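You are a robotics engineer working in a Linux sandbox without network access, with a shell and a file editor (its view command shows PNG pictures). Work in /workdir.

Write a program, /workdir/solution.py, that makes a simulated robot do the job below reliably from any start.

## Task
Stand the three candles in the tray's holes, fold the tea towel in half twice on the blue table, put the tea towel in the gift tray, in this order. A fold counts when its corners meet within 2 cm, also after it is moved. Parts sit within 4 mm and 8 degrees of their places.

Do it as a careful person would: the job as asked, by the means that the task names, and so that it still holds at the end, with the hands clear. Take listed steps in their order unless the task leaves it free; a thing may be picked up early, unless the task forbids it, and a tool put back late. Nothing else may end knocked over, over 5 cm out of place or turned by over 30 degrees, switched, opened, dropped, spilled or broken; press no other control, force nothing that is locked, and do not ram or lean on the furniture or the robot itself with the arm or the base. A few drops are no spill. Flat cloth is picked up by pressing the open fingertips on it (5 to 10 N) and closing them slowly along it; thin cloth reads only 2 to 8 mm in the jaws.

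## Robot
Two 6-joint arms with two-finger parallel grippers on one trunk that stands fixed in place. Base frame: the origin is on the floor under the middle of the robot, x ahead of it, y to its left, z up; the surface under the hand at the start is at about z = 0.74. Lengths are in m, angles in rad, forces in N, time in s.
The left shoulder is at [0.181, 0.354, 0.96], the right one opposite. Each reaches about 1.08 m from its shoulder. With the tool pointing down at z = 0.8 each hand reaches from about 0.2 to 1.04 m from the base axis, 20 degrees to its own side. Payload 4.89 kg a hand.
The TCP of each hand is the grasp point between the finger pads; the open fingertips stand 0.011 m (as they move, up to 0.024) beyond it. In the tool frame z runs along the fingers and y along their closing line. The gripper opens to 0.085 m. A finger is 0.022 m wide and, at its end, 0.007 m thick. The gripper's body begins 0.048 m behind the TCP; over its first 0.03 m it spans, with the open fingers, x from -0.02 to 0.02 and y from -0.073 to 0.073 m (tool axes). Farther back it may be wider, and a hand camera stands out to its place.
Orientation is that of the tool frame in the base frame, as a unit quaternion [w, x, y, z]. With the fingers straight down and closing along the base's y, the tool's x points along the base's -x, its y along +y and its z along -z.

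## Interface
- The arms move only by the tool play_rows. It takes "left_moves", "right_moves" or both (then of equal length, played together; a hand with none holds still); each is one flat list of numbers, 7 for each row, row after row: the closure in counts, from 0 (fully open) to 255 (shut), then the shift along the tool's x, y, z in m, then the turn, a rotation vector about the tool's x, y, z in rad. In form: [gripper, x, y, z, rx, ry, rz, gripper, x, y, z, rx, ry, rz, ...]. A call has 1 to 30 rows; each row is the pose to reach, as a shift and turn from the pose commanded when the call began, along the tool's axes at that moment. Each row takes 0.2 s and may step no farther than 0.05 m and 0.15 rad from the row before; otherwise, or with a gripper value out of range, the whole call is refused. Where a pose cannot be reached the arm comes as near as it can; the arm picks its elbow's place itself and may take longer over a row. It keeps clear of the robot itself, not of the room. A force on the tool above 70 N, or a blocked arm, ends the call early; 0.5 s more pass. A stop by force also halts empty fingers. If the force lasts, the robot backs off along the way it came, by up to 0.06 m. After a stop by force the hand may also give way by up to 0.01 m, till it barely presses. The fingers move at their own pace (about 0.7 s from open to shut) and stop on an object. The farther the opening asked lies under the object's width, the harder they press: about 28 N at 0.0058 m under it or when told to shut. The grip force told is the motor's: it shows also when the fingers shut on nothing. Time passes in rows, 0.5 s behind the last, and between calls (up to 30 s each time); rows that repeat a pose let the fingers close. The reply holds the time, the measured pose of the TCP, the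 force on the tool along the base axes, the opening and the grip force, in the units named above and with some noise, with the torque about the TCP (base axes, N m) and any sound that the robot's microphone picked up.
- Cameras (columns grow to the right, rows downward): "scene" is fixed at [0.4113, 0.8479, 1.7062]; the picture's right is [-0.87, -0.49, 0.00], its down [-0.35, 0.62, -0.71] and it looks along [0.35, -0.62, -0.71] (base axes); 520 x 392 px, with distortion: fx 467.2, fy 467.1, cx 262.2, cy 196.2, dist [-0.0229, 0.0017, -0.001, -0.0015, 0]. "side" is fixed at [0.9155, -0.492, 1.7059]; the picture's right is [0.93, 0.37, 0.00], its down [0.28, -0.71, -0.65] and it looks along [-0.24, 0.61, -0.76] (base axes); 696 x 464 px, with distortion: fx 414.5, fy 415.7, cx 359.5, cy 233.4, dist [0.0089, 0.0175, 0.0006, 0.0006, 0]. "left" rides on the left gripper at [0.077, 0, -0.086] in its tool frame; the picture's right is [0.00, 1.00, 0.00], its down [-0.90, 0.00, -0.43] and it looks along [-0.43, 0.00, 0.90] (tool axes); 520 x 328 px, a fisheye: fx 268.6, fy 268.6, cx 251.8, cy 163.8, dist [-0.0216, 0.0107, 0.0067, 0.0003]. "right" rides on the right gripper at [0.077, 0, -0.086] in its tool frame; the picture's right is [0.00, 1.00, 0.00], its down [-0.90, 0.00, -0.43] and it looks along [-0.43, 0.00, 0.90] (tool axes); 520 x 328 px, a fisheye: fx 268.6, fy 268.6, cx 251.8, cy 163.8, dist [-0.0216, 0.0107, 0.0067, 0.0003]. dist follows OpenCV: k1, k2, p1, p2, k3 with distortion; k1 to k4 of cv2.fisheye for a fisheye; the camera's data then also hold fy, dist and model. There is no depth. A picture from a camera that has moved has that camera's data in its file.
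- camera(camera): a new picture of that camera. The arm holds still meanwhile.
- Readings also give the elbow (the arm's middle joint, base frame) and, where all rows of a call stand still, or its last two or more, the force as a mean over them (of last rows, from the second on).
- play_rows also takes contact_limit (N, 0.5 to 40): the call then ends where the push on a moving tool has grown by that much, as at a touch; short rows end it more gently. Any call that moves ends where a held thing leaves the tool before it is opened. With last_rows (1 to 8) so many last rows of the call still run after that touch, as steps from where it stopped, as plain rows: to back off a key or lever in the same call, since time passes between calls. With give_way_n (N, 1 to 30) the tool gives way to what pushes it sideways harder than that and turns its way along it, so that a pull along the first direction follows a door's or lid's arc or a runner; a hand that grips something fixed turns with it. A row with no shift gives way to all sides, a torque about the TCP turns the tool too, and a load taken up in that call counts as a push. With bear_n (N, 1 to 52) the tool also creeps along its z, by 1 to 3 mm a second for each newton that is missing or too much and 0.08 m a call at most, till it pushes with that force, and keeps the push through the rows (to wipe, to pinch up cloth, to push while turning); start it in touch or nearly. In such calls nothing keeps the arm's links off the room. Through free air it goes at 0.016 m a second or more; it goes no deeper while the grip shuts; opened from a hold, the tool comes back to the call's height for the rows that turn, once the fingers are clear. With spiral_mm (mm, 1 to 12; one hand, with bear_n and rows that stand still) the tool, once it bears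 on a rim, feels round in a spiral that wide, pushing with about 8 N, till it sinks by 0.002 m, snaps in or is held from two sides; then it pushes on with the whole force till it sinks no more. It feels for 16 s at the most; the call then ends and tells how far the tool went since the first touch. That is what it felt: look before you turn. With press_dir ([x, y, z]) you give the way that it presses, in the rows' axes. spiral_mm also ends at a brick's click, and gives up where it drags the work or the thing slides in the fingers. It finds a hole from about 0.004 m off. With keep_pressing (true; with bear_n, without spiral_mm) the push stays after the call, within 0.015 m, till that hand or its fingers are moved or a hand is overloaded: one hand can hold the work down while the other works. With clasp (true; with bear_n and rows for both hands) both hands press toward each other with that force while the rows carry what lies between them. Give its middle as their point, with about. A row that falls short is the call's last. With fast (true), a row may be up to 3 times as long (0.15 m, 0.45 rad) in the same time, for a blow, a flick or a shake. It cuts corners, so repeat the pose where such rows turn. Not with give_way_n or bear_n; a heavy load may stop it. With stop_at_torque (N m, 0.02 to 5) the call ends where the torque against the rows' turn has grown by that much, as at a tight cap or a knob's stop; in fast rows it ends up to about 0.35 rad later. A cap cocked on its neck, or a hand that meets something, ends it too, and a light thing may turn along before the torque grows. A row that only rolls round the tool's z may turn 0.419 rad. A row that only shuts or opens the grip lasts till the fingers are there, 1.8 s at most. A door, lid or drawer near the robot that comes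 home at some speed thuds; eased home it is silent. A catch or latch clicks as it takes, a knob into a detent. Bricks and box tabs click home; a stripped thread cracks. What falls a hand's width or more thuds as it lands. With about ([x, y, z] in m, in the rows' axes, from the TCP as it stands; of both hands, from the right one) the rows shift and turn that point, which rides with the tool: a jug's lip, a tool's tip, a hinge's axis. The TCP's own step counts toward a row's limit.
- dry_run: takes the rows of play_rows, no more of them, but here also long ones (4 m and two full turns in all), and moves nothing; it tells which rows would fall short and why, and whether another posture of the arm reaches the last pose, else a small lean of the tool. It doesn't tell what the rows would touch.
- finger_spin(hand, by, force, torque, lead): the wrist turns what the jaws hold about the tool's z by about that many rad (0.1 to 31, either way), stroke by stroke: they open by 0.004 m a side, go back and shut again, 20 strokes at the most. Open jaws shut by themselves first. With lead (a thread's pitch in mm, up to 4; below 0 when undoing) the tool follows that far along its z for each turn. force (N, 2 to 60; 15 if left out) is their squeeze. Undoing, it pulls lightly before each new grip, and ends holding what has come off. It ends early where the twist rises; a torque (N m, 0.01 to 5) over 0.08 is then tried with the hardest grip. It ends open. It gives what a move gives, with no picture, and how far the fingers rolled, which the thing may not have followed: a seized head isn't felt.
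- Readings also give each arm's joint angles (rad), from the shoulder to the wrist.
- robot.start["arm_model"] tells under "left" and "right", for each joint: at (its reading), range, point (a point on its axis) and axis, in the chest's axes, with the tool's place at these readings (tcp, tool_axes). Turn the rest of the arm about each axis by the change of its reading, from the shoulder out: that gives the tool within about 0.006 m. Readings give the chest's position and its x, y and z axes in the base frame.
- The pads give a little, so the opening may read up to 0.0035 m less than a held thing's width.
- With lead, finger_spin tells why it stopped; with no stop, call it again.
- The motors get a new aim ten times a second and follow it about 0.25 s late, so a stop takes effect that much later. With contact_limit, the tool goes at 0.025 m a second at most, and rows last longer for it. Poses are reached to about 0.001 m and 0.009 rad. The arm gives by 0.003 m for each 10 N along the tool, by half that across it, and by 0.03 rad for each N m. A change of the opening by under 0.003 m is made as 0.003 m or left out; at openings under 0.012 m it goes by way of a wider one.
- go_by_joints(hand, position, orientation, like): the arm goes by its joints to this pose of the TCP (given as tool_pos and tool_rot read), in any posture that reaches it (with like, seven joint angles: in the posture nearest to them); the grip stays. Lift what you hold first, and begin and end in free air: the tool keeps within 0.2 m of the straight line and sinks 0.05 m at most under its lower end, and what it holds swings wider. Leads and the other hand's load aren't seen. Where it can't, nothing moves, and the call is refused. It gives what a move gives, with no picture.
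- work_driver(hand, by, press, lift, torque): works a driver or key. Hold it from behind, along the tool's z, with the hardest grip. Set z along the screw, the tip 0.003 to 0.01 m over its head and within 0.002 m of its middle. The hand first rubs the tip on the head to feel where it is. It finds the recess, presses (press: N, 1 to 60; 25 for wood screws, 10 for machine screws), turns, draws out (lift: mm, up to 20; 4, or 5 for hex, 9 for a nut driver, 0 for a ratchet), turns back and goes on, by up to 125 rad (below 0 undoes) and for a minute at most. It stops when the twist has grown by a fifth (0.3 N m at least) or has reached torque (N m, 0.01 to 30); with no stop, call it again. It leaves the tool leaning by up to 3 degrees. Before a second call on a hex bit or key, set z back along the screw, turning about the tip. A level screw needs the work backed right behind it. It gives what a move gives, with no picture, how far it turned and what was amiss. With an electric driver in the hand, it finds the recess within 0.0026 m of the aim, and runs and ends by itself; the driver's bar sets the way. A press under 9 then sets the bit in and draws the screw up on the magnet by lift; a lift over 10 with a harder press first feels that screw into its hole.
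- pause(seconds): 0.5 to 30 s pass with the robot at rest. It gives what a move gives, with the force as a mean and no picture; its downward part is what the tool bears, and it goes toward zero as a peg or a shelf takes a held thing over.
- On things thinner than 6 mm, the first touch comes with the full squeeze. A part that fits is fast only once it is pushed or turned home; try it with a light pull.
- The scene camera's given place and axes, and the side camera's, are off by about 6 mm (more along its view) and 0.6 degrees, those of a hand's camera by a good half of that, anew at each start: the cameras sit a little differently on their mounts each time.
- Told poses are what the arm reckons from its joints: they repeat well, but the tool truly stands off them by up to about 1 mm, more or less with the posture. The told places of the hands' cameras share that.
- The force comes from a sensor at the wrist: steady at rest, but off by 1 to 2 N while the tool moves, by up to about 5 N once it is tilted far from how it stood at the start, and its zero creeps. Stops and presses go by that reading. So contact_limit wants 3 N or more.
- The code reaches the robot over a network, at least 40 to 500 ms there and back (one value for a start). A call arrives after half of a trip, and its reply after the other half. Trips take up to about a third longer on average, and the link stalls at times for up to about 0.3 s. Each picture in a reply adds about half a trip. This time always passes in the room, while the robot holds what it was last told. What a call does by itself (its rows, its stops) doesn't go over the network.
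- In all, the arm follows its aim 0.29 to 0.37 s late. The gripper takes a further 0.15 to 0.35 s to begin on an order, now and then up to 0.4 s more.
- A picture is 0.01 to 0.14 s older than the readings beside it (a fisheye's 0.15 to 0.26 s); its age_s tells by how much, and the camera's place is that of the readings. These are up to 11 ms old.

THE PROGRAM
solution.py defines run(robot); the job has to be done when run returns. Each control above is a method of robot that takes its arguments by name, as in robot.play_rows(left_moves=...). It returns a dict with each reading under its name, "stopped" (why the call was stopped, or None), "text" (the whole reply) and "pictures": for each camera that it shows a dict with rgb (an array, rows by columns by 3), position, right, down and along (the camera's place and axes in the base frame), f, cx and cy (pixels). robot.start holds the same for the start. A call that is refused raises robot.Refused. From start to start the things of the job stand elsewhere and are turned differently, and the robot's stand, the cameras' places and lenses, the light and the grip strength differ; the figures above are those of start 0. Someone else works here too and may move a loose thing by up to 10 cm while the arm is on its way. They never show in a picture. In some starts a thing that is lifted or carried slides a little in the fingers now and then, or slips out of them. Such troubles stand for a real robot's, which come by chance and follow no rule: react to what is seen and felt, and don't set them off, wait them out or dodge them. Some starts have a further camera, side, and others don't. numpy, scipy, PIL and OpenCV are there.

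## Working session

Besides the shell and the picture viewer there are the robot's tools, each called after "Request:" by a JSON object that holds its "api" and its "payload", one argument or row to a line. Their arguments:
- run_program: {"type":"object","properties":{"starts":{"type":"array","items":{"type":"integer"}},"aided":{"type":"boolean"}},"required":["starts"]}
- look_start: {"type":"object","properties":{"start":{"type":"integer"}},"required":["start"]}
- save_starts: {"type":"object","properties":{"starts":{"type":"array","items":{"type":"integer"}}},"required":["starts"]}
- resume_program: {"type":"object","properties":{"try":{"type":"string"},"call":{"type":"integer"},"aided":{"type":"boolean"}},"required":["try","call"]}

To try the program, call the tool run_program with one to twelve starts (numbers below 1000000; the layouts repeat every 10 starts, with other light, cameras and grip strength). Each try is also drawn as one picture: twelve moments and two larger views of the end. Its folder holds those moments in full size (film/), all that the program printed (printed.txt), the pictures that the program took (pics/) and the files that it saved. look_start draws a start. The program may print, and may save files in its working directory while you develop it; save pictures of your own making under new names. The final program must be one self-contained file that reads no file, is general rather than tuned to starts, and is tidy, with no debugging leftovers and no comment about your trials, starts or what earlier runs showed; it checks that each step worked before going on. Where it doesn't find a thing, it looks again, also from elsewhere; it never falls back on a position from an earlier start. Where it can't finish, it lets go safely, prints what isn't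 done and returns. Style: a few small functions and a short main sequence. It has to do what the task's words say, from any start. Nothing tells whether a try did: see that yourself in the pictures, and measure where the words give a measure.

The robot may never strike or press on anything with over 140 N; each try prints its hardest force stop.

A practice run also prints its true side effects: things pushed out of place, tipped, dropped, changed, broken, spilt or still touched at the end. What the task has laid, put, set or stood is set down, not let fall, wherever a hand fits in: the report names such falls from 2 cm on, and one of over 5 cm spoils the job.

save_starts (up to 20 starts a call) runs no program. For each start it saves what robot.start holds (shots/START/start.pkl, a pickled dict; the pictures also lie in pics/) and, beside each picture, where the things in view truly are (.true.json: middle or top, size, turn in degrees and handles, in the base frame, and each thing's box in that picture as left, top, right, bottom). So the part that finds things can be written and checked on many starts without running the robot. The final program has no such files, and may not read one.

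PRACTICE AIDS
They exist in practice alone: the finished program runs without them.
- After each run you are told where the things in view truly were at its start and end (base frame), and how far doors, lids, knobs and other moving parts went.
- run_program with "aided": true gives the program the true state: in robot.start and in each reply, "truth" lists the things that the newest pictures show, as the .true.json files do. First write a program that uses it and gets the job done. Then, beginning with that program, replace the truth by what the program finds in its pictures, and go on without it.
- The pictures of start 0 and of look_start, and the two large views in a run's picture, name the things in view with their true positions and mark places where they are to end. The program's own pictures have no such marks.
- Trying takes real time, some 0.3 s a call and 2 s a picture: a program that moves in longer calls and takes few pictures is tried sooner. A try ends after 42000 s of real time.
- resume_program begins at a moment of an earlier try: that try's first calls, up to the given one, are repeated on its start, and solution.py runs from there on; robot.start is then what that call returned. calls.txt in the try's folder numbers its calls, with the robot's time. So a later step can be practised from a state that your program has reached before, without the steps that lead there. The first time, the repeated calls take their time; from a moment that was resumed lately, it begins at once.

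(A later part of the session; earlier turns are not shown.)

```bash
cd /workdir; cat src/candles.py
```

```text
CANDLE_GRIP = CANDLE_HEIGHT - 0.012  # the grasp point above the candle's foot
CLEAR_Z = TABLE_Z + 0.14  # empty fingers pass over everything at this height
FAR_AWAY = (9, 9)
VIEWPOINTS = [(0, 0), (0.12, 0.08), (-0.12, -0.08), (0.08, -0.1)]  # shifts of a survey: to the left, and outwards


class Scene:
    """What is known of the table and the things on it."""

    def __init__(self, table, tray):
        self.table, self.tray = table, tray
        self.candles, self.seated, self.neighbours, self.clutter = [], [], [], np.zeros((0, 2))
        self.fixtures = None

    def room(self, points, ignoring):
        """How far these points are from the things on the table, but for the one at `ignoring`."""
        others = self.clutter[(np.linalg.norm(self.clutter - ignoring, axis=1) > 0.075)
                              & ~in_tray(self.tray, self.clutter, 0.04)]
        rims = [candle + circle(CANDLE_RADIUS) for candle in self.neighbours]
        return spatial.KDTree(np.vstack([others, *rims, *self.seated, FAR_AWAY])).query(points)[0]


def reach_pose(hand, xy, z, most=0.95, turn=0.0):
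    """The pose at this point with the least tilt that the arm reaches; None if there is none."""
    for lean in np.arange(0, most + 0.01, 0.05):
        pose = pose_at((*xy, z), bearing(hand, xy) + turn, lean)
        if spare_reach(hand, pose) > (0.012 if lean < 0.62 else 0.003):
            return pose
    return None


def nearer_hand(xy):
    return min(HANDS, key=lambda hand: distance_to(hand, xy))


def raised(pose, z):
    return np.array([*pose[:2], z, *pose[3:]])


def route(arms, hand, goal):
    """The way of an empty hand to a pose: up first, and down last."""
    here = arms.aim[hand]
    return [within_reach(hand, raised(pose, CLEAR_Z)) for pose in (here, goal) if pose[2] < CLEAR_Z - 0.01] + [goal]


def least_gap(poses, stages):
    """How near the arms come when the hands go from these poses through these stages."""
    gaps = []
    for stage in stages:
        ends = {**poses, **stage}
        gaps.append(arm_gap({hand: np.linspace(poses[hand], ends[hand], 12) for hand in HANDS}).min())
        poses = ends
    return min(gaps)


def go(arms, goals, opening=JAW_SPAN):
    """Takes the empty hands to their poses, or to rest; one after the other where they might meet."""
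    poses = {**arms.rest, **goals}
    turns = [[{hand: poses[hand]} for hand in order] for order in itertools.permutations(HANDS)]
    plans = [[poses], *turns, *([{hand: arms.rest[hand] for hand in last}, first, last] for first, last in turns)]
    for stage in max(plans, key=lambda plan: min(least_gap(arms.aim, plan), 0.25)):
        for _ in range(3):
            arms.move({hand: route(arms, hand, pose) for hand, pose in stage.items()}, jaws=dict.fromkeys(goals, opening))
            if all(np.linalg.norm(arms.pose(hand)[:3] - pose[:3]) < 0.025 for hand, pose in stage.items()):
                break
        else:
            arms.log("STUCK")  # dev
            raise Stuck


def look_at(arms, targets, distance, yaw=None, slant=0.3, offset=0.3):
    """A view of each hand's target from this near, or from as near as the arm gets."""
    def nearest_pose(hand):
        poses = (view_pose(hand, targets[hand], distance + more, yaw, slant, offset) for more in (0, 0.1, 0.2, 0.4))
        return next((pose for pose in poses if pose is not None), arms.rest[hand])

    go(arms, {hand: nearest_pose(hand) for hand in targets})
    return [arms.look(hand) for hand in targets]


def survey(arms, middle, yaw, attempt=0, distance=0.6):
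    """One view of each half of the table; from other places with each attempt."""
    left, out = VIEWPOINTS[attempt % len(VIEWPOINTS)]
    frame = Frame(middle, towards(yaw))
    targets = {hand: at_height(frame.at(left + 0.27 * SIDE[hand], out), TABLE_Z) for hand in HANDS}
    return look_at(arms, targets, distance, yaw, 0.3, 0.2)


def note_things(scene, views):
    """Updates the standing candles and the covered places of the table from these views."""
    scene.candles = []
    for view in views:
        for candle in find_candles(view, scene.table, scene.tray):
            if (np.linalg.norm(candle - view.position[:2]) < 0.65 and any(reach_pose(hand, candle, CLEAR_Z) is not None for hand in HANDS)
                    and all(np.linalg.norm(candle - known) > 0.035 for known in scene.candles)):
                scene.candles.append(candle)
    grid = table_grid(scene.table, 0.005, 0.015)
    blue = np.max([view.sample(view.blue(), at_height(grid, TABLE_Z)) for view in views], axis=0)
    scene.clutter = grid[opened(blue < 0.4, 2)]


def find_scene(arms):
    """Finds the table, the tray and the candles; None if they aren't to be seen."""
    start = [View(picture) for picture in arms.robot.start["pictures"].values()]
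    middle = np.median(table_points(start), axis=0)
    for attempt in range(len(VIEWPOINTS)):
        views = survey(arms, middle - 0.12 * unit(middle), heading(middle), attempt)
        table = find_table(views)
        trays = [tray for view in views if table and (tray := find_tray(view, table))]
        if trays:
            arms.rest = {hand: rest_pose(hand, bearing(hand, table.at(SIDE[hand] * table.length / 2, 0))) for hand in HANDS}
            scene = Scene(table, trays[-1])
            note_things(scene, views)
            back = scene.clutter[table.uv(scene.clutter)[:, 1] > table.depth - 0.15]
            scene.fixtures = spatial.KDTree(np.vstack([back, FAR_AWAY]))
            pickle.dump(dict(table=vars(scene.table), tray=vars(scene.tray), back=back), open("scene.pkl", "wb"))  # dev
            return scene
    return None


def free_spot(scene, candle, hands, reach, room, edge=0.08):
    """A place for this candle on the table, with room round it and within reach of these hands."""
    grid = table_grid(scene.table, 0.01, edge).reshape(-1, 2)
    grid = grid[~in_tray(scene.tray, grid, room)]
    far = np.max([distance_to(hand, grid) for hand in hands], axis=0)
    cost = (8 * np.maximum(far - reach, 0) + 10 * (far > reach + 0.115) + 0.5 * np.linalg.norm(grid - candle, axis=1)
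            - 25 * np.minimum(scene.room(grid, candle), room))
    return grid[cost.argmin()]


def carry_way(scene, hand, start, end):
    """The way of a candle's foot from start to end: round what lies between or, failing that, over it."""
    ways = []
    for detour in np.arange(-0.24, 0.25, 0.03):
        share = np.linspace(0, 1, int((np.linalg.norm(end - start) + 2 * abs(detour)) / 0.035) + 2)[:, None]
        way = start + share * (end - start) + detour * np.sin(np.pi * share) * across(unit(end - start))
        height = np.where(in_tray(scene.tray, way, 0.065), TRAY_RIM + 0.022, TABLE_Z + 0.022)
        height[1:-1][scene.room(way[1:-1], start) < 0.05] = TABLE_Z + 0.11
        height = np.maximum(height, ndimage.maximum_filter1d(height, 3) - 0.02)
        depth, far = scene.table.uv(way)[:, 1], distance_to(hand, way)
        astray = depth.min() < min(0.06, depth[0], depth[-1]) or far.max() > max(0.88, far[0], far[-1])
        ways.append((np.sum(height - TABLE_Z) + 9 * astray * abs(detour) / 0.03, np.column_stack([way, height])))
    return min(ways, key=lambda entry: entry[0])[1]


def holds_candle(arms, hand):
    return 0.036 < arms.width(hand) < 0.05


def sight_candle(arms, scene, hand, spot):
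    """Looks closely for a standing candle near this spot and returns its exact place, or None."""
    for _ in range(3):
        view, = look_at(arms, {hand: at_height(spot, TABLE_Z + CANDLE_HEIGHT)}, 0.23)
        seen = [candle for candle in find_candles(view, scene.table, scene.tray) if np.linalg.norm(candle - spot) < 0.15]
        nearest, *scene.neighbours = sorted(seen, key=lambda candle: np.linalg.norm(candle - spot)) or [None]
        if nearest is None or np.linalg.norm(nearest - spot) < 0.03:
            return nearest
        spot = nearest
    return None


def grip_turn(scene, hand, spot):
    """How far the hand is to turn from the arm's direction so that its fingers pass the candles nearby."""
    def room(turn):
        fingers = spot + np.outer([-0.04, 0.04], across(towards(bearing(hand, spot) + turn)))
        return spatial.distance.cdist(fingers, [*scene.neighbours, FAR_AWAY]).min()

    turns = [turn for turn in (0, 0.4, -0.4, 0.8, -0.8, 1.2, -1.2) if reach_pose(hand, spot, CLEAR_Z, turn=turn) is not None]
    return max(turns, key=lambda turn: min(room(turn), 0.044), default=0)


def grasp_candle(arms, hand, pose, opening=0.068):
    go(arms, {hand: raised(pose, pose[2] + 0.04)}, opening)
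    if not arms.move({hand: [pose]}, contact_limit=5):
        arms.grip({hand: 0.03})
    arms.log(f"grasp {pose}", hand)  # dev
    return holds_candle(arms, hand)


def carry_candle(arms, scene, hand, start, end, floor):
    """Takes the candle at start and brings it over end. Returns whether the hand still holds it."""
    turn = grip_turn(scene, hand, start)
    poses = [reach_pose(hand, xy, z, turn=by) for xy, by in ((start, turn), (end, 0)) for z in (TABLE_Z + CANDLE_GRIP, CLEAR_Z)]
    if any(pose is None for pose in poses):
        return False
    tilt = max(pose[4] for pose in poses)
    feet = [(*start, TABLE_Z), *carry_way(scene, hand, start, end), (*end, floor + 0.035)]
    turns = np.interp(range(len(feet)), [2, len(feet) - 0.99], [turn, 0])
    way = [pose_at((x, y, z + CANDLE_GRIP), bearing(hand, (x, y)) + by, tilt) for (x, y, z), by in zip(feet, turns)]
    if grasp_candle(arms, hand, way[0]):
        arms.move({hand: way[1:]})
    arms.log(f"carried to {end} top {max(f[2] for f in feet):.3f}", hand)  # dev
    return holds_candle(arms, hand)


def let_go(arms, hand):
    arms.grip({hand: max(0.056, arms.jaws[hand])})
    arms.move({hand: [raised(arms.aim[hand], max(CLEAR_Z, arms.aim[hand][2]))]})


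def lower(arms, hand, z, force=6):
    """Lowers the hand towards this height till what it holds touches."""
    arms.move({hand: [raised(arms.aim[hand], z - 0.004)]}, contact_limit=force)
    arms.log("lowered " + arms.text()[:40], hand)  # dev


def seat_candle(arms, hand):
    """Lowers the held candle into the hole under it, feeling for the hole if it meets the rim. Returns whether it is in."""
    def seated():
        return (arms.pose(hand)[2] < TRAY_FLOOR + CANDLE_GRIP + 0.005
                or held_lid_height(arms.look(hand), arms.pose(hand)) < TRAY_FLOOR + CANDLE_HEIGHT + 0.006)

    for force in (6, 12):
        lower(arms, hand, TRAY_FLOOR + CANDLE_GRIP, force)
        if seated():
            return True
    down = axes(arms.aim[hand]).T @ [0, 0, -1]
    arms.play({hand: [(arms.aim[hand], arms.jaws[hand])] * 2}, bear_n=8, spiral_mm=5, press_dir=list(map(float, down)))
    arms.log("spiral " + arms.text(), hand)  # dev
    return seated()


def put_back(arms, hand, spot):
    """Stands the held candle on the table again."""
    back = pose_at((*spot, TABLE_Z + CANDLE_GRIP + 0.035), bearing(hand, spot), arms.aim[hand][4])
    arms.move({hand: [within_reach(hand, raised(pose, CLEAR_Z + 0.04)) for pose in (arms.aim[hand], back)] + [back]})
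    arms.log("PUT BACK")  # dev
    lower(arms, hand, TABLE_Z + CANDLE_GRIP)


def sight_holes(arms, scene):
    """Looks closely at the insert; returns the places of its empty holes, or None if it isn't seen."""
    for distance in (0.26, 0.26, 0.45, 0.26):
        view, = look_at(arms, {"right": at_height(scene.tray.origin, INSERT_TOP)}, distance, scene.tray.yaw, 0.2, 0.25)
        expected, tray = scene.tray.origin, find_tray(view, scene.table)
        scene.tray = tray or scene.tray
        if tray and distance < 0.3 and np.linalg.norm(tray.origin - expected) < 0.04:
            shade = np.log(view.rgb[..., 0] + 10)
            fits = [fit_disc(view, shade, tray.at(k * HOLE_PITCH, 0.003), HOLE_RADIUS, INSERT_TOP) for k in (-1, 0, 1)]
            scene.seated = [tray.at(k * HOLE_PITCH, 0) for k, (_, clarity) in zip((-1, 0, 1), fits) if clarity <= 0.35]
            arms.log(f"holes {fits}")  # dev
            return [hole for hole, clarity in fits if clarity > 0.35]
    return None


def relay_candle(arms, scene, spot):
    """The left hand brings a candle to where the right one reaches it; returns that place, or None."""
    spot = sight_candle(arms, scene, "left", spot)
    if spot is None:
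        return None
    relay = free_spot(scene, spot, HANDS, 0.9, 0.07)
    scene.clutter = scene.clutter[np.linalg.norm(scene.clutter - spot, axis=1) > 0.05]
    held = carry_candle(arms, scene, "left", spot, relay, TABLE_Z)
    if held:
        lower(arms, "left", TABLE_Z + CANDLE_GRIP)
    let_go(arms, "left")
    return relay if held else None


def fetch_candle(arms, scene, spot, hole):
    """Stands the candle near this spot in the hole. Returns whether all went as meant."""
    if reach_pose("right", spot, CLEAR_Z, most=0.5) is None:
        spot = relay_candle(arms, scene, spot)
    if spot is None or (spot := sight_candle(arms, scene, "right", spot)) is None:
        return False
    held = carry_candle(arms, scene, "right", spot, hole, INSERT_TOP)
    scene.clutter = scene.clutter[np.linalg.norm(scene.clutter - spot, axis=1) > 0.05]
    seated = held and tray_in_place(arms.look("right"), scene.tray) and seat_candle(arms, "right")
    if not seated and holds_candle(arms, "right"):
        put_back(arms, "right", spot)
    let_go(arms, "right")
    return seated


def lying_grip(middle, foot, floor):
    """The grip across a lying candle that leans most towards its foot: that lean, the hand and the pose."""
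    place = (*(middle - 0.015 * foot), floor + CANDLE_RADIUS + 0.01)
    for sign in (1, -1):
        for lean in np.arange(0.5, -0.61, -0.05):
            for hand in reversed(HANDS):
                pose = pose_at(place, near_bearing(hand, place, heading(sign * foot)), sign * lean)
                if min(spare_reach(hand, pose), spare_reach(hand, raised(pose, CLEAR_Z))) > 0.012:
                    return min(lean, sign), hand, pose
    return None


def stand_up_candle(arms, scene, views):
    """Stands a fallen candle up again or, if no hand can lean enough for that, lays it where one can."""
    hints = [hint for view in views if (hint := find_fallen(view, scene.table, scene.tray))]
    if not hints:
        return
    middle = max(hints, key=lambda hint: hint[0])[1]
    floor = TRAY_FLOOR if in_tray(scene.tray, middle) else TABLE_Z
    view, = look_at(arms, {nearer_hand(middle): at_height(middle, floor)}, 0.3, slant=0.05, offset=0.2)
    fallen = find_fallen(view, scene.table, scene.tray)
    arms.log(f"fallen {fallen} {fallen and lying_grip(*fallen[1:], floor)}")  # dev
    if not fallen or fallen[0] < 2.2 or not (grip := lying_grip(*fallen[1:], floor)):
        return
    lean, hand, start = grip
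    spot = free_spot(scene, middle, [hand], 0.78, 0.15, edge=0.18)
    yaw = bearing(hand, spot) + np.copysign(np.pi / 2, start[3] - bearing(hand, start))
    end = (pose_at((*spot, TABLE_Z + 0.052), yaw, lean - np.pi / 2) if lean > 0.19
           else pose_at((*spot, TABLE_Z + 0.032), yaw, start[4]))
    if grasp_candle(arms, hand, start, 0.058):
        arms.move({hand: [raised(start, CLEAR_Z), raised(end, CLEAR_Z + 0.02), raised(end, end[2] + 0.025)]})
        lower(arms, hand, end[2] - 0.01)
    let_go(arms, hand)


def place_candle(arms, scene, holes, attempt):
    """One try at filling the first of these holes; it looks for the candles first if none are known."""
    if not scene.candles or not holes:
        views = survey(arms, scene.table.at(0.03, 0.22), scene.table.yaw, attempt)
        note_things(scene, views)
        arms.log(f"candles {scene.candles}")  # dev
        if not scene.candles or not holes:
            stand_up_candle(arms, scene, views)
            return
    scene.candles.sort(key=lambda candle: -distance_to("right", candle))
    if not fetch_candle(arms, scene, scene.candles.pop(), holes[0]):
        scene.candles = []


def place_candles(arms, scene):
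    """Returns whether all three holes have their candles."""
    for attempt in range(16):
        with contextlib.suppress(Stuck):
            holes = sight_holes(arms, scene)
            if holes == []:
                return True
            place_candle(arms, scene, holes, attempt)
    return False
```

```bash
cd /workdir; cat src/towelsee.py src/towel.py
```

```text
TOWEL_LENGTH, TOWEL_WIDTH = 0.494, 0.354
STRIPES = (0.021, 0.038)  # from the short edges


class Corner:
    """A corner of the towel, with the directions in which its long and its short edge leave it."""

    def __init__(self, place, long, short, likeness=0.0):
        self.place, self.long, self.short, self.likeness = place, long, short, likeness
        self.inward = unit(long + short)


def blunt_corner(place, inward, likeness):
    return Corner(place, unit(inward + across(inward)), unit(inward - across(inward)), likeness)


def colour_map(view, points):
    """How much warmer, redder and yellower than the bare table these points look."""
    colours = np.array([view.sample(view.excess(*pair), points) for pair in ("rb", "rg", "gb")])
    bare = colours[0] < -0.08
    return colours - (np.median(colours[:, bare], axis=1)[:, None, None] if bare.any() else 0)


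class Cloth:
    """The towel as it shows from above, put together from the nearest of the views at each place."""

    STEP = 0.002

    def __init__(self, scene, views):
        self.table, self.views, self.grid = scene.table, views, table_grid(scene.table, self.STEP, 0.012)
        floor = on_tray_floor(scene.tray, self.grid)
        points = np.dstack([self.grid, np.where(floor, TRAY_FLOOR, TABLE_Z) + 0.003])
        nearness = np.array([view.sample(view.clear, points) / np.sum((points - view.position) ** 2, axis=-1)
                             for view in views])
        best = nearness.argmax(axis=0)
        self.rgb = np.choose(best[..., None], [view.sample(view.rgb, points) for view in views])  # dev
        warmth, red, yellow = np.choose(best, [colour_map(view, points) for view in views])
        covered = (nearness.max(axis=0) > 0.5) & (np.maximum(warmth / 0.225, red / 0.2) > 0.55)
        wooden = np.abs(yellow - 0.28) < 0.12
        covered &= ~in_tray(scene.tray, self.grid, 0.025) | (floor & ~wooden)
        covered[covered] = scene.fixtures.query(self.grid[covered], distance_upper_bound=0.02)[0] > 0.01
        inside = ndimage.binary_fill_holes(largest(opened(covered, 1)))
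        warmth, red = (image - np.median(image[inside | ~inside.any()]) for image in (warmth, red))
        self.mask, self.red = np.float32(inside), np.float32(np.clip(red / 0.14, 0, 1))
        self.printed = self.mask * ((warmth > 0.12) | (red > 0.09))
        self.points, self.rim = self.grid[inside], self.grid[inside & ~ndimage.binary_erosion(inside)]
        self.share = len(self.points) * self.STEP ** 2 / (TOWEL_LENGTH * TOWEL_WIDTH)
        self.corners = self.find_corners() if len(self.points) else []

    def at(self, image, xy):
        """The values of one of this map's images at these places."""
        u, v = np.moveaxis(self.table.uv(xy) - self.table.uv(self.grid[0, 0]), -1, 0) / self.STEP
        return ndimage.map_coordinates(image, [v, u], order=1)

    def extent(self, start, direction):
        """How far the cloth goes on from start in this direction."""
        lines = Frame(start, direction).grid((-0.015, 0.016), (0.0005, 0.5), 0.001)
        return 0.001 * np.median(self.at(self.mask, lines).sum(axis=0))

    def corner_likeness(self, places, long, short):
        """From 0 to 1: how well the outline and the stripes fit corners that lie flat."""
        def mean(image, a, b):
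            a, b = (np.ravel(values)[:, None, None] for values in np.meshgrid(a, b))
            return self.at(image, places + a * long + b * short).mean(axis=0)

        along, stripes = np.linspace(0.005, 0.055, 6), np.array(STRIPES)
        edges = [mean(self.mask, *inner) - mean(self.mask, *outer)
                 for inner, outer in (((0.004, along), (-0.004, along)), ((along, 0.004), (along, -0.004)))]
        gaps = np.array([0.01, stripes.mean(), 0.049])
        striped = np.max([mean(self.red, stripes + off, along) - mean(self.red, gaps + off, along)
                          for off in (-0.002, 0, 0.002)], axis=0)
        return (edges[0] + edges[1] + 2 * striped) / 4

    def find_corners(self):
        """The corners that lie flat and free, clearest first."""
        tips = self.rim[self.at(cv2.blur(self.mask, (15, 15)), self.rim) < 0.42]
        inward = heading((self.at(self.mask, tips[:, None] + circle(0.025)) @ circle(1)).T)
        found = []
        for turn, side in itertools.product(np.radians(np.arange(-15, 16, 5)), (np.pi / 4, -np.pi / 4)):
            long, short = towards(inward + turn - side).T, towards(inward + turn + side).T
            places = tips - 0.001 * (long + short)
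            found += [Corner(*fit) for fit in zip(places, long, short, self.corner_likeness(places, long, short)) if fit[3] > 0.7]
        corners = []
        for corner in sorted(found, key=lambda corner: -corner.likeness):
            if all(np.linalg.norm(corner.place - other.place) > 0.03 for other in corners):
                corners.append(corner)
        return corners

    def handles(self):
        """The corners; then the places where the outline juts out: the sharper and more striped, the likelier."""
        kernel = np.float32(disc(0.04 / self.STEP))
        cover = self.at(cv2.filter2D(self.mask, -1, kernel / kernel.sum()), self.rim)
        stripes = self.grid[self.mask * cv2.morphologyEx(self.red, cv2.MORPH_TOPHAT, disc(3)) > 0.4]
        handles = list(self.corners)
        for share, place in sorted(zip(cover, self.rim), key=lambda entry: entry[0]):
            if share < 0.44 and all(np.linalg.norm(place - handle.place) > 0.045 for handle in handles):
                inward = unit(self.points[np.linalg.norm(self.points - place, axis=1) < 0.05].mean(axis=0) - place + 1e-9)
                striped = min(np.sum(np.linalg.norm(stripes - place, axis=1) < 0.05) / 40, 1)
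                handles.append(blunt_corner(place, inward, 0.35 * min((0.5 - share) / 0.25, 1) + 0.25 * striped))
        return handles

    def overlaid(self, corner):
        """Higher where another layer lies across this corner's long edge: its print shows in the edge's plain margin."""
        def cost(slant):
            def mean(image, insets, length):
                a, b = (values[..., None] for values in np.meshgrid(np.arange(0.05, length, 0.004), insets))
                return self.at(image, corner.place + a * corner.long + (b + slant * a) * corner.short).mean()

            outline = mean(self.mask, 0.004, 0.11) - mean(self.mask, -0.004, 0.11)
            return mean(self.printed, np.arange(0.004, 0.03, 0.004), 0.36) + 0.3 * (1 - outline)

        return min(map(cost, np.arange(-0.14, 0.15, 0.02)))

    def long_edges(self):
        """Pairs of handles at the ends of a long edge, those that lie most freely first."""
        handles, pairs = self.handles(), []
        for corner in self.corners:
            end = corner.place + (TOWEL_LENGTH - 0.025) * corner.long
            other = min(handles, key=lambda handle: np.linalg.norm(handle.place - end))
            if np.linalg.norm(other.place - end) < 0.11:
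                pairs.append((corner, other))
        return sorted(pairs, key=lambda pair: self.overlaid(pair[0]) - 0.1 * pair[1].likeness)

    def long_edge(self):
        """A frame at the middle of a long edge that lies straight between two corners, v into the cloth; or None."""
        for first, second in itertools.combinations(self.corners, 2):
            span = second.place - first.place
            if (abs(np.linalg.norm(span) - TOWEL_LENGTH) < 0.02 and first.short @ second.short > 0.9
                    and min(first.long @ unit(span), -second.long @ unit(span)) > 0.95):
                return Frame(first.place + span / 2, across(span) * np.sign(across(span) @ first.short))
        return None


FINGER = 0.0245  # the shut fingertips beyond the grasp point
CLOTH_Z = TABLE_Z + 0.001
DIAGONAL = np.hypot(TOWEL_LENGTH, TOWEL_WIDTH)
RUN_UP = 0.1  # how much farther than its length the cloth is drawn while it is laid


def tip_pose(xy, height, yaw, tilt=0.0, roll=0.0):
    """The pose that has the lowest edge of the shut fingertips this high above the cloth on the table."""
    pose = pose_at((*xy, CLOTH_Z + height + 0.011 * abs(np.sin(tilt)) + 0.008 * abs(np.sin(roll))), yaw, tilt, roll)
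    pose[:3] -= FINGER * axes(pose)[:, 2]
    return pose


def fingertips(pose):
    return (pose[:3] + FINGER * axes(pose)[:, 2])[:2]


def finger_retreat(opening):
    """How much shorter the fingers are at this opening than when shut."""
    return 1.6 * opening ** 2


def reach_tip(hand, xy, height, yaw, tilt=None, roll=None):
    """The pose with the fingertips at this point. What isn't given of tilt and roll is as small as the reach allows."""
    free = np.array([tilt is None, roll is None])
    helpful = unit(free * towards(bearing(hand, xy) - yaw + 1e-9)) * np.sign(distance_to(hand, xy) - 0.5)
    poses = (tip_pose(xy, height, yaw, *np.where(free, lean * helpful, (tilt or 0, roll or 0)))
             for lean in np.arange(0, 0.6 + min(7 * height, 0.7), 0.05))
    return within_reach(hand, max(poses, key=lambda pose: min(spare_reach(hand, pose), 0.01)))


def reach_margin(hand, xy, height=0.0):
    """Roughly how much farther out or in the fingertips could go at this height above the table."""
    distance = distance_to(hand, xy)
    return np.minimum(np.interp(height, [0, 0.1, 0.35, 0.62], [1.04, 1.09, 1.09, 1.0]) - distance, distance - 0.3)


def free_margin(scene, xy):
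    """How far these points are from the tray's side of the table and from the things at the back."""
    beside = scene.tray.uv(xy)[..., 0] * np.sign(scene.tray.uv(scene.table.origin)[0]) - 0.158
    return np.minimum(beside, scene.fixtures.query(xy, distance_upper_bound=0.08)[0] - 0.03)


def edge_margin(scene, xy):
    u, v = np.moveaxis(scene.table.uv(xy), -1, 0)
    return np.minimum(scene.table.length / 2 - np.abs(u), np.minimum(v, scene.table.depth - v)) - 0.012


class Lane(Frame):
    """Where hanging cloth is laid down: it will cover v from -length to 0. holds: the u of each hand."""

    def __init__(self, origin, deep, length, holds, over_edge, score=0.0):
        super().__init__(origin, deep)
        self.length, self.holds, self.over_edge, self.score = length, holds, over_edge, score

    def way(self, rest, sweep):
        """Place (v) and height of the fingertips. The lower edge is swept back by the table's edge or by its top."""
        start, length = -self.length - RUN_UP, self.length
        touch = (start, sweep) if self.over_edge else (0.03 - length, length - 0.035)
        return [(start, length + 0.025), touch, (-0.06, 0.03), (0, rest)]


def find_lane(scene, length, width, holds, then=(), yaw=None, ahead=None, over_edge=0.3):
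    """The best lane for cloth of this size. then: (hand, u, v) that is to be well within reach afterwards;
    yaw: the line along which it needs no turning of the cloth; ahead: the direction that it is to have, roughly;
    over_edge: the merit of drawing the cloth up over the table's near edge."""
    middles, turns = table_grid(scene.table, 0.02).reshape(-1, 2), scene.table.yaw + np.radians(np.arange(0, 360, 7.5))
    middles = middles[free_margin(scene, middles) > 0]
    origin, deep = np.repeat(middles, len(turns), axis=0), np.tile(towards(turns).T, (len(middles), 1))
    left, sides, start = deep[:, ::-1] * [-1, 1], np.linspace(-width / 2, width / 2, 4), -length - RUN_UP
    laid = np.array([origin + u * left + v * deep for u in sides for v in np.linspace(-length, 0.02, 5)])
    hung = np.array([origin + u * left + start * deep for u in sides])
    room = np.min([*free_margin(scene, laid), *edge_margin(scene, laid), *(free_margin(scene, hung) + 0.03)], axis=0)
    beyond = scene.table.uv(hung)[..., 1].max(axis=0) < -0.045
    merit = 2 * np.minimum(room, 0.03) + np.where(beyond, over_edge, -0.3 * (edge_margin(scene, hung).min(axis=0) < 0))
    merit -= 0 if yaw is None else 0.03 * np.abs(left @ towards(yaw))
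    merit -= 0 if ahead is None else np.maximum(0.6 - deep @ ahead, 0)
    scores = []
    for sign in (1, -1):
        ends = [{hand: origin + sign * u * left + v * deep for hand, u in holds.items()} for v in (start, 0)]
        reach = np.min([reach_margin(hand, places[hand], height) for places, height in zip(ends, (length, 0)) for hand in holds]
                       + [reach_margin(hand, origin + sign * u * left + v * deep) - 0.08 for hand, u, v in then], axis=0)
        apart = np.min([arm_gap(places) for places in ends], axis=0) - 0.2 if len(holds) == 2 else 1
        scores.append(merit + np.minimum(reach, 0.1) + 0.5 * np.minimum(apart, 0.1)
                      + 20 * np.minimum(np.minimum(room, reach), np.minimum(apart, 0)))
        scene.dev = getattr(scene, "dev", [])[-1:] + [(room, reach, apart + 0 * room)]  # dev
    mirrored, best = np.unravel_index(np.argmax(scores), np.shape(scores))
    lane = Lane(origin[best], deep[best], length, {hand: -u if mirrored else u for hand, u in holds.items()}, beyond[best], np.max(scores))
    lane.info = f"{np.round(scene.table.uv(origin[best]), 2)} {np.degrees(wrap(heading(deep[best]) - scene.table.yaw)):.0f} room {room[best]:.3f} reach {scene.dev[mirrored][1][best]:.3f} apart {scene.dev[mirrored][2][best]:.2f} edge {lane.over_edge}"  # dev
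    return lane


def press_on(arms, poses, opening):
    """Sets the open fingertips down on the cloth under these poses."""
    go(arms, {hand: raised(pose, pose[2] + 0.025) for hand, pose in poses.items()}, opening)
    for hand, pose in poses.items():
        arms.move({hand: [raised(pose, pose[2] - 0.016)]}, contact_limit=4)


def pinch(arms, poses, opening):
    """Presses the open fingertips on the cloth under these poses and shuts them along it."""
    press_on(arms, poses, opening)
    arms.move({hand: [raised(arms.aim[hand], arms.aim[hand][2] - 0.0015)] for hand in poses})
    rise = max(finger_retreat(opening) - 0.006, 0)
    arms.play({hand: [(raised(arms.aim[hand], arms.aim[hand][2] + share * rise), (1 - share) * opening)
                      for share in (1 / 3, 2 / 3, 1)] for hand in poses})
    arms.log(f"pinched {opening}", *poses)  # dev


def lift(arms, places, height, yaws, tilt=None):
    """Raises the held cloth till it hangs, and takes each hand over its place."""
    ways = {}
    for hand, there in places.items():
        start = arms.aim[hand]
        here = fingertips(start)
        ways[hand] = [within_reach(hand, raised(start, start[2] + 0.03))] + [
            reach_tip(hand, here + share * (there - here), rise * height, start[3] + share * (yaws[hand] - start[3]), tilt)
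            for share, rise in ((0.1, 0.5), (0.4, 1), (0.7, 1), (1, 1))]
    arms.move(ways, cloth=True)
    arms.log("lifted", *places)  # dev


def hand_gap(arms):
    return fingertips(arms.pose("left")) - fingertips(arms.pose("right"))


def stretch(arms, most):
    """Moves the hands apart till the cloth between them is taut. Returns their distance then, or None."""
    shift = np.r_[unit(hand_gap(arms)) * (most - np.linalg.norm(hand_gap(arms))) / 2, 0, 0, 0, 0]
    ends = {hand: [within_reach(hand, arms.aim[hand] + SIDE[hand] * shift)] for hand in HANDS}
    taut = arms.move(ends, cloth=True, contact_limit=3)
    arms.log(f"taut {np.linalg.norm(hand_gap(arms)):.3f} {bool(taut)}", *HANDS)  # dev
    return np.linalg.norm(hand_gap(arms)) if taut else None


def lay(arms, lane, way, yaws, tilt=None, speed=0.2):
    """Lays the hanging cloth down, drawing it along so that its lower edge trails."""
    arms.move({hand: [reach_tip(hand, lane.at(u, v), height, yaws[hand], tilt) for v, height in way]
               for hand, u in lane.holds.items()}, speed, cloth=True)
    arms.log("laid", *lane.holds)  # dev


def release(arms, strokes, opening=0.04):
    """Opens the fingers and draws each hand off by its stroke, which lays the pinched fold flat."""
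    arms.grip(dict.fromkeys(strokes, opening))
    arms.move({hand: [within_reach(hand, arms.aim[hand] + np.r_[stroke, rise, 0, 0, 0]) for rise in (0.002, 0.06)]
               for hand, stroke in strokes.items()}, speed=0.12)


def see_towel(arms, scene, attempt=0):
    """The cloth as both hands see it from above the free part of the table."""
    middle = scene.table.at(0.15, 0.2)
    return Cloth(scene, survey(arms, middle, (scene.table.yaw + heading(middle)) / 2, attempt, 0.56))


def see_closer(arms, scene, cloth, places):
    """The same cloth, with each hand's place seen from near by."""
    targets = {hand: at_height(xy, TABLE_Z) for hand, xy in places.items()}
    return Cloth(scene, cloth.views + look_at(arms, targets, 0.36, slant=0.15, offset=0.2))


CORNER_INSET, CORNER_OPENING = 0.04, 0.06


def grip_point(corner):
    return corner.place + CORNER_INSET * corner.inward


def pinchable(scene, hand, corner):
    xy = grip_point(corner)
    return (reach_margin(hand, xy) > -0.03 and edge_margin(scene, xy) > 0.015 and scene.fixtures.query(xy)[0] > 0.01
            and (on_tray_floor(scene.tray, xy, 0.06) or not in_tray(scene.tray, xy, 0.04)))


def corner_grip(hand, corner):
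    """The pose that pinches this corner along its middle line, the cloth on the side of the other hand."""
    xy = grip_point(corner)
    turn = np.clip(wrap(heading(corner.inward) + SIDE[hand] * np.pi / 2 - bearing(hand, xy)), -2.6, 2.6)
    for share in (1, 0.75, 0.5, 0.25, 0):
        askew = wrap(turn, np.pi) * (1 - share)
        pose = reach_tip(hand, xy, 0, bearing(hand, xy) + np.clip(turn - askew, -2.6, 2.6), roll=0)
        if np.linalg.norm(fingertips(pose) - xy) < 0.001:
            return pose
    return reach_tip(hand, xy, 0, bearing(hand, xy), roll=0)


def share_out(scene, pairs):
    """The first of these pairs of handles that the two hands can pinch together, by hands; or None."""
    for pair in pairs:
        for grips in (dict(zip(HANDS, pair)), dict(zip(HANDS, pair[::-1]))):
            if (all(pinchable(scene, hand, corner) for hand, corner in grips.items())
                    and arm_gap({hand: grip_point(corner) for hand, corner in grips.items()}) > 0.2):
                return grips
    return None


def far_pairs(handles):
    """Pairs of handles that lie far apart, the likeliest to be corners first."""
    def length(pair):
        return np.linalg.norm(pair[0].place - pair[1].place)

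    pairs = [pair for pair in itertools.combinations(handles, 2) if length(pair) > 0.38]
    return sorted(pairs, key=lambda pair: -pair[0].likeness - pair[1].likeness - 3 * min(length(pair), 0.52))


def single_grip(scene, cloth):
    """The likeliest corner that a hand can pinch, or else a place on the cloth's outline or inside it; by hand."""
    inner = [blunt_corner(place, unit(cloth.points.mean(axis=0) - place + 1e-9), likeness)
             for places, likeness in ((cloth.rim[::20], 0), (cloth.points[::200], -0.1)) for place in places]
    choices = [(hand, handle) for handle in cloth.handles() + inner for hand in HANDS if pinchable(scene, hand, handle)]
    handy = max(HANDS, key=lambda hand: trail_lane(scene, hand).score)
    return dict(sorted(choices, key=lambda choice: choice[1].likeness + 0.5 * (choice[0] == handy))[-1:])


def trail_lane(scene, hand):
    return find_lane(scene, DIAGONAL - 0.04, 0.16, {hand: 0}, [(OTHER[hand], 0, -0.55)],
                     ahead=np.array([0, SIDE[hand]]), over_edge=-0.3)


def trail(arms, scene, hand):
    """Lays the cloth that hangs from one hand out in a line. Returns where its held end is."""
    lane = trail_lane(scene, hand)
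    arms.log(f"trail {hand} {lane.info}")  # dev
    yaws = {hand: near_bearing(hand, lane.origin, lane.yaw - SIDE[hand] * np.pi / 2)}
    lift(arms, {hand: lane.at(0, -lane.length - RUN_UP)}, lane.length + 0.025, yaws)
    lay(arms, lane, lane.way(0.002, lane.length / 2), yaws)
    release(arms, {hand: 0.035 * lane.deep})
    return [lane.origin]


def spread_lane(scene, length, gap):
    """The lane for cloth that hangs this far down from two points this far apart."""
    return find_lane(scene, length, gap + 0.09, {hand: SIDE[hand] * (gap - 0.008) / 2 for hand in HANDS},
                     [(hand, SIDE[hand] * min(gap, 0.45) / 2, -length) for hand in HANDS])


def side_yaws(lane):
    return dict.fromkeys(HANDS, heading(-across(lane.left * np.sign(lane.holds["left"]))))


def spread(arms, scene, length):
    """Stretches the cloth between the hands and lays it down. Returns where its held ends are."""
    lane, slack = spread_lane(scene, length, 0.42), np.linalg.norm(hand_gap(arms)) - 0.015
    lift(arms, {hand: lane.at(np.sign(u) * slack / 2, -0.22) for hand, u in lane.holds.items()}, 0.38, side_yaws(lane))
    if gap := stretch(arms, DIAGONAL - 0.03):
        lane = spread_lane(scene, length, gap)
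    arms.log(f"spread {lane.info}")  # dev
    way = [(0.05 - length, length + 0.07), *lane.way(0.002, length / 2)]
    lay(arms, lane, way, side_yaws(lane))
    release(arms, {hand: 0.035 * unit(lane.deep + np.sign(u) * lane.left) for hand, u in lane.holds.items()})
    return [lane.at(u, 0) for u in lane.holds.values()]


def open_out(arms, scene, cloth, last):
    """One step towards a flat towel: by a long edge, else by the ends of a trail, else by one corner.
    last: where the points lie that were held in the step before; returns those of this step."""
    def held_last(corner):
        return any(np.linalg.norm(corner.place - place) < 0.1 for place in last)

    edges = [pair for pair in cloth.long_edges() if cloth.share > 0.45 and not all(map(held_last, pair))]
    by_edge = share_out(scene, edges)
    grips = by_edge or (len(last) == 1 and share_out(scene, far_pairs(cloth.handles()))) or single_grip(scene, cloth)
    if not grips:
        return []
    arms.log(f"chosen {'E' if by_edge else ''}" + " ".join(f"{h[0]}{np.linalg.norm(cloth.true[:, :2] - k.place, axis=1).argmin()}:{k.likeness:.2f}/{1000 * np.linalg.norm(cloth.true[:, :2] - k.place, axis=1).min():.0f}" for h, k in grips.items()))  # dev
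    pinch(arms, {hand: corner_grip(hand, corner) for hand, corner in grips.items()}, CORNER_OPENING)
    return spread(arms, scene, 0.33 if by_edge else 0.3) if len(grips) == 2 else trail(arms, scene, *grips)
```

```bash
cd /workdir; cat src/fold1.py src/fold2.py; diff src_013/fold1.py src/fold1.py; cat exp_017.py
```

```text
def depth_at(cloth, edge, u):
    """How far the cloth reaches from its straight edge at this place."""
    return 0.02 + cloth.extent(edge.at(u, 0.02), edge.deep)


def end_at(cloth, edge, sign, v):
    """The point of the towel's short edge on this side that is this far from its straight long edge."""
    return edge.at(sign * (0.15 + cloth.extent(edge.at(sign * 0.15, v), sign * edge.left)), v)


def flat_edge(cloth):
    """The straight long edge of the towel if more than the half next to it lies flat, with its stripes in view."""
    edge = cloth.long_edge()
    if edge is None or depth_at(cloth, edge, 0) < 0.235:
        return None
    insets = np.arange(0.004, 0.058, 0.002)
    for sign, v in itertools.product((1, -1), (0.06, 0.12, 0.16, 0.19, 0.21)):
        end = end_at(cloth, edge, sign, v)
        red = cloth.at(cloth.red, end - sign * np.outer(insets, edge.left))
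        cloth.dev = getattr(cloth, "dev", []) + [(round(1000 * abs(edge.uv(end)[0])), round(float(red.sum()), 1), round(1000 * red @ insets / (red.sum() + 1e-9)))]  # dev
        if (abs(sign * edge.uv(end)[0] - TOWEL_LENGTH / 2) > 0.035 or red.sum() < 4
                or abs(red @ insets / red.sum() - np.mean(STRIPES) - 0.002) > 0.008):
            return None
    return edge


def crease_grip(hand, xy, crease):
    """The pose that pinches up a fold along this direction."""
    return reach_tip(hand, xy, 0, near_bearing(hand, xy, heading(crease), np.pi), roll=0)


def turned(yaw, crease):
    """The yaw nearest to this one that has the held fold along the direction crease."""
    return yaw + wrap(heading(crease) - yaw, np.pi)


def fold_lengthwise(arms, scene, cloth, edge):
    """Lifts the flat towel by the middles of its short edges and lays it down doubled. Returns the lane, or None."""
    signs = max((dict(zip(HANDS, order)) for order in ((1, -1), (-1, 1))),
                key=lambda signs: arm_gap({hand: edge.at(sign * 0.23, 0.18) for hand, sign in signs.items()}))
    cloth = see_closer(arms, scene, cloth, {hand: edge.at(sign * 0.22, 0.1) for hand, sign in signs.items()})
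    edge = cloth.long_edge()
    if edge is None:
        return None
    corners = {hand: edge.at(sign * TOWEL_LENGTH / 2, 0) for hand, sign in signs.items()}
    ends = {hand: corner + TOWEL_WIDTH / 2 * unit(end_at(cloth, edge, signs[hand], TOWEL_WIDTH / 2) - corner)
            for hand, corner in corners.items()}
    crease = unit(ends["left"] - ends["right"])
    poses = {hand: crease_grip(hand, ends[hand] - SIDE[hand] * 0.016 * crease, crease) for hand in HANDS}
    arms.log(f"ends {[np.round(1000 * edge.uv(e)) for e in ends.values()]} true {np.round(1000 * edge.uv(cloth_truth(arms))).astype(int).tolist()} off {[np.round(1000 * edge.uv(fingertips(e))) for e in poses.values()]}")  # dev
    if any(abs(edge.deep @ (fingertips(poses[hand]) - ends[hand])) > 0.003 for hand in HANDS):
        return None
    pinch(arms, poses, 0.055)
    length, slack = TOWEL_WIDTH / 2 - 0.005, np.linalg.norm(hand_gap(arms)) - 0.006
    lane = find_lane(scene, length, TOWEL_LENGTH, {hand: SIDE[hand] * slack / 2 for hand in HANDS}, [("right", 0, 0)], edge.yaw)
    arms.log(f"fold1 {lane.info}")  # dev
    yaws = {hand: turned(pose[3], lane.left) for hand, pose in poses.items()}
    lift(arms, {hand: lane.at(u, 0.03 - length) for hand, u in lane.holds.items()}, length + 0.06, yaws)
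    gap = stretch(arms, TOWEL_LENGTH + 0.01) or slack
    lane.holds = {hand: np.sign(u) * (gap - 0.005) / 2 for hand, u in lane.holds.items()}
    lay(arms, lane, lane.way(0.003, length / 2), yaws)
    release(arms, dict.fromkeys(HANDS, 0.005 * lane.deep))
    return lane


def strip_edge(cloth, crease_side):
    """A frame at the middle of the open edge of the once folded towel, v towards its crease."""
    middle, along, _, _ = bounding_box(cloth.points)
    box = Frame(middle, across(along) * np.sign(across(along) @ crease_side))
    left, right = (box.at(u, -cloth.extent(box.at(u, 0), -box.deep)) for u in (0.2, -0.2))
    edge = Frame((left + right) / 2, across(right - left))
    left, right = (cloth.extent(edge.at(0, 0.05), sign * edge.left) for sign in (1, -1))
    return Frame(edge.at((left - right) / 2, 0), edge.deep)


def see_strip(arms, scene, lane):
    """The open edge of the towel that was folded once in this lane, and its depth; None if the layers don't match."""
    targets = {hand: at_height(lane.at(0.17 * np.sign(u), -0.09), TABLE_Z) for hand, u in lane.holds.items()}
    arms.tag = "strip"  # dev
    cloth = Cloth(scene, look_at(arms, targets, 0.36, slant=0.15, offset=0.2))
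    if cloth.share < 0.4:
        return None
    edge = strip_edge(cloth, lane.deep)
    depths = np.array([depth_at(cloth, edge, u) for u in (-0.21, -0.15, -0.07, 0.07, 0.15, 0.21)])
    length = 2 * cloth.extent(edge.at(0, 0.05), edge.left)
    report(arms, "strip", edge)  # dev
    arms.log(f"STRIP depths {np.round(1000 * depths).astype(int).tolist()} length {length:.3f} corners {[round(float(k.likeness), 2) for k in cloth.corners]}")  # dev
    if np.abs(depths - 0.174).max() > 0.0115 or abs(length - TOWEL_LENGTH) > 0.0075:
        return None
    return edge, depths[2:4].mean()


NOSE = 0.02  # how much of the second fold is between the fingers
PACKET_HANG = TOWEL_LENGTH / 2 - NOSE


def raise_ridge(arms, xy, direction):
    """Pinches the first crease at xy and lets go: a ridge of both layers stays standing in this direction."""
    pose = crease_grip("right", xy, direction)
    pinch(arms, {"right": pose}, 0.055)
    arms.move({"right": [raised(pose, pose[2] + 0.008)] * 2}, cloth=True)
    arms.grip({"right": 0.04})
    arms.move({"right": [raised(pose, pose[2] + 0.045)]})


def holds_cloth(arms):
    """Whether the right hand has several layers between its fingers."""
    return arms.width("right") > 0.0015


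def clasp(arms, pose, opening=0.04):
    """Shuts the fingers on a ridge that stands under this pose, without touching the cloth beside it."""
    def at(width):
        return raised(pose, pose[2] - finger_retreat(width))

    arms.move({"right": [raised(pose, arms.aim["right"][2]), at(opening)]}, jaws={"right": opening})
    arms.play({"right": [(at(share * opening), max(share - 0.3, 0) * opening) for share in (1, 0.65, 0.3, 0, 0)]})
    arms.log(f"clasped {opening}", "right")  # dev


def scoop(arms, nose):
    """One finger holds the folded towel down while the other turns the fold up against it."""
    yaw = near_bearing("right", nose.origin, heading(nose.left), np.pi)
    outwards = np.sign(across(towards(yaw)) @ nose.deep)
    tilt = reach_tip("right", nose.at(0, -0.012), 0, yaw, roll=-0.06 * outwards)[4]

    def pose(opening):
        slope = np.interp(opening, [0, 0.012, 0.02, 0.04], [0.12, 0.25, 0.25, -0.06])
        tips = tip_pose(nose.at(0, opening / 2 - 0.038), 0.003 + opening * slope / 2 - 0.008 * abs(slope),
                        yaw, tilt, slope * outwards)
        return raised(tips, tips[2] - finger_retreat(opening))

    openings = np.linspace(0.052, 0, 10)
    press_on(arms, {"right": pose(openings[0])}, openings[0])
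    offset = np.r_[0, 0, arms.aim["right"][2] - pose(openings[0])[2], 0, 0, 0]
    arms.log(f"down {offset[2]:.4f} reach {spare_reach('right', pose(openings[0])):.3f}", "right")  # dev
    arms.play({"right": [(pose(now) + offset, soon * (soon > 0.012))
                         for now, soon in zip([*openings, 0, 0], [*openings[1:], 0, 0, 0])]})
    arms.log("scooped", "right")  # dev


class Berth(Frame):
    """Where the twice folded towel is laid: its fold is held over the origin at last, the rest trails towards -v.
    floor and rim: the heights above the table of what it lies on and of what it is drawn over."""

    def __init__(self, origin, deep, floor=0.0, rim=0.0):
        super().__init__(origin, deep)
        self.floor, self.rim, self.holds = floor, rim, {"right": 0}


def table_berth(scene):
    """Just inside the table's near edge, where the right hand works best."""
    ends = scene.table.at(np.arange(-0.5, 0.5, 0.005), PACKET_HANG + 0.027)
    outline = np.array([ends + u * scene.table.left + v * scene.table.deep for u in (-0.095, 0.095) for v in (-0.3, -0.1, 0.03)])
    cost = np.abs(distance_to("right", ends) - 0.65) - 20 * np.minimum(free_margin(scene, outline).min(axis=0), 0)
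    return Berth(ends[cost.argmin()], scene.table.deep)


def tray_berth(scene):
    return Berth(scene.tray.at(0, -0.083), scene.tray.deep, TRAY_FLOOR - TABLE_Z, TRAY_RIM - TABLE_Z)


def berth_front(scene, berth):
    """How far back the packet hangs clear of the table's near edge."""
    return min(-0.3, (-0.06 - scene.table.uv(berth.origin)[1]) / (berth.deep @ scene.table.deep))


def hang_packet(arms, scene, berth, yaw):
    """Lifts the towel by its second fold and brings it in front of the berth."""
    lift(arms, {"right": berth.at(0, berth_front(scene, berth))}, PACKET_HANG + 0.04 + berth.rim, {"right": yaw}, arms.aim["right"][4])


def lay_packet(arms, scene, berth, sweep=0.03, speed=0.15):
    """Draws the hanging towel over the near edge into the berth, which smooths it, and lets go."""
    sweep = max(sweep, berth.rim + sweep - 0.012)
    way = [(berth_front(scene, berth), sweep), (-0.2, sweep), (-0.04, berth.floor + 0.035), (0, berth.floor + 0.012)]
    lay(arms, berth, way, {"right": arms.aim["right"][3]}, arms.aim["right"][4], speed)
    arms.laid = arms.aim["right"]  # dev
    release(arms, {"right": 0.004 * berth.deep}, 0.03)


def fold_across(arms, scene, edge, depth, hover=0.008, **variant):
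    """Lifts the strip by a ridge across its middle and lays it down doubled."""
    raise_ridge(arms, edge.at(0, depth - 0.018), edge.deep)
    snap(arms, "ridge", edge)  # dev
    clasp(arms, reach_tip("right", edge.at(0, depth / 2 + 0.003), hover, arms.aim["right"][3], roll=0))
    snap(arms, "clasp", edge)  # dev
    if holds_cloth(arms):
        berth = table_berth(scene)
        hang_packet(arms, scene, berth, turned(arms.aim["right"][3] + 0.5, berth.left))
        lay_packet(arms, scene, berth, **variant)


def packet_nose(cloth, ahead):
    """A frame at the middle of the second fold, v away from the cloth."""
    middle, along, _, _ = bounding_box(cloth.points)
    box = Frame(middle, along * np.sign(along @ ahead))
    left, right = (box.at(u, cloth.extent(box.at(u, 0), box.deep)) for u in (0.05, -0.05))
    front = Frame((left + right) / 2, across(right - left))
    left, right = (cloth.extent(front.at(0, -0.04), sign * front.left) for sign in (1, -1))
    return Frame(front.at((left - right) / 2, 0), front.deep)


def see_packet(arms, scene, berth):
    """The nose of the twice folded towel in this berth and how far its corners may be apart; or None."""
    arms.tag = "tray" if berth.rim else "packet"  # dev
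    cloth = Cloth(scene, look_at(arms, {"right": at_height(berth.at(0, -0.115), TABLE_Z)}, 0.36, berth.yaw, 0.0, 0.2))
    if not 0.2 < cloth.share < 0.34:
        report(arms, f"no packet {cloth.share:.2f}")  # dev
        return None
    nose = packet_nose(cloth, berth.deep)
    lengths = [0.03 + cloth.extent(nose.at(u, -0.03), -nose.deep) for u in (-0.06, 0, 0.06)]
    widths = [sum(cloth.extent(nose.at(0, v), sign * nose.left) for sign in (1, -1)) for v in (-0.03, -0.12, -0.21)]
    arms.log(f"PACKET lengths {np.round(1000 * np.array(lengths)).astype(int).tolist()} widths {np.round(1000 * np.array(widths)).astype(int).tolist()}")  # dev
    report(arms, arms.tag, nose)  # dev
    return nose, 2 * np.hypot(max(max(lengths) - 0.252, 0), max(widths[-1] - 0.177, 0))


def fold_once(arms, scene, cap=620):
    last, attempt = [], 0
    for n in range(24):
        if arms.readings["clock"] > cap:
            return None
        with contextlib.suppress(Stuck):
            arms.tag = f"s{n}"
            cloth = see_towel(arms, scene, attempt)
            if not arms.thing("tea towel"):
                side_look(arms, "x")
            cloth.true = report(arms, f"s{n}")
            edge = flat_edge(cloth)
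            arms.log(f"share {cloth.share:.2f} corners {[round(float(k.likeness), 2) for k in cloth.corners]} {'FLAT' if edge else ''}")
            arms.tag = "flat"
            if edge and (lane := fold_lengthwise(arms, scene, cloth, edge)):
                if strip := see_strip(arms, scene, lane):
                    return strip
                last = []
            elif cloth.share < 0.05 or not (last := open_out(arms, scene, cloth, last)):
                attempt += 1
    return None


def run(robot):
    arms = Arms(robot)
    rng = np.random.default_rng(int(abs(robot.start["pictures"]["scene"]["position"][0]) * 1e4))

    def variant():
        v = dict(sweep=float(rng.choice([0.025, 0.04])), speed=float(rng.choice([0.08, 0.2])))
        arms.log(f"!VARIANT {v}")
        return v

    scene = find_scene(arms)
    arms.log(f"CANDLES {place_candles(arms, scene)}")
    strip = fold_once(arms, scene)
    if not strip:
        return
    hover = float(rng.choice([0.005, 0.008]))
    arms.log(f"!HOVER {hover}")
    fold_across(arms, scene, *strip, hover, **variant())
    berth = table_berth(scene)
    for n in range(9):
        if n == 4 or (n < 4 and arms.readings["clock"] > 680):
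            break
        if not (packet := see_packet(arms, scene, berth)):
            return
        scoop(arms, packet[0])
        snap(arms, "scooped", packet[0])
        if holds_cloth(arms):
            hang_packet(arms, scene, berth, arms.aim["right"][3] + wrap(berth.yaw - packet[0].yaw))
            lay_packet(arms, scene, berth, **variant())
    arms.tag = "holes"
    sight_holes(arms, scene)
    for n in range(2):
        if not (packet := see_packet(arms, scene, berth)):
            return
        scoop(arms, packet[0])
        snap(arms, "scooped", packet[0])
        if holds_cloth(arms):
            break
    berth = tray_berth(scene)
    hang_packet(arms, scene, berth, arms.aim["right"][3] + wrap(berth.yaw - packet[0].yaw))
    arms.tag = "hung"
    view = arms.look("right")
    arms.log(f"in place {tray_in_place(view, scene.tray)} {view.dev}")
    lay_packet(arms, scene, berth, **variant())
    see_packet(arms, scene, berth)
    for n in range(3):
        if arms.readings["clock"] > 760:
            break
        go(arms, {"right": raised(arms.laid, arms.laid[2] + 0.06)}, 0.04)
        clasp(arms, raised(arms.laid, arms.laid[2] - 0.002), 0.04)
        if holds_cloth(arms):
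            hang_packet(arms, scene, berth, arms.laid[3])
            lay_packet(arms, scene, berth, **variant())
        see_packet(arms, scene, berth)
    if arms.readings["clock"] < 780:
        fold_once(arms, scene, arms.readings["clock"] + 45)diff: src_013/fold1.py: No such file or directory
```

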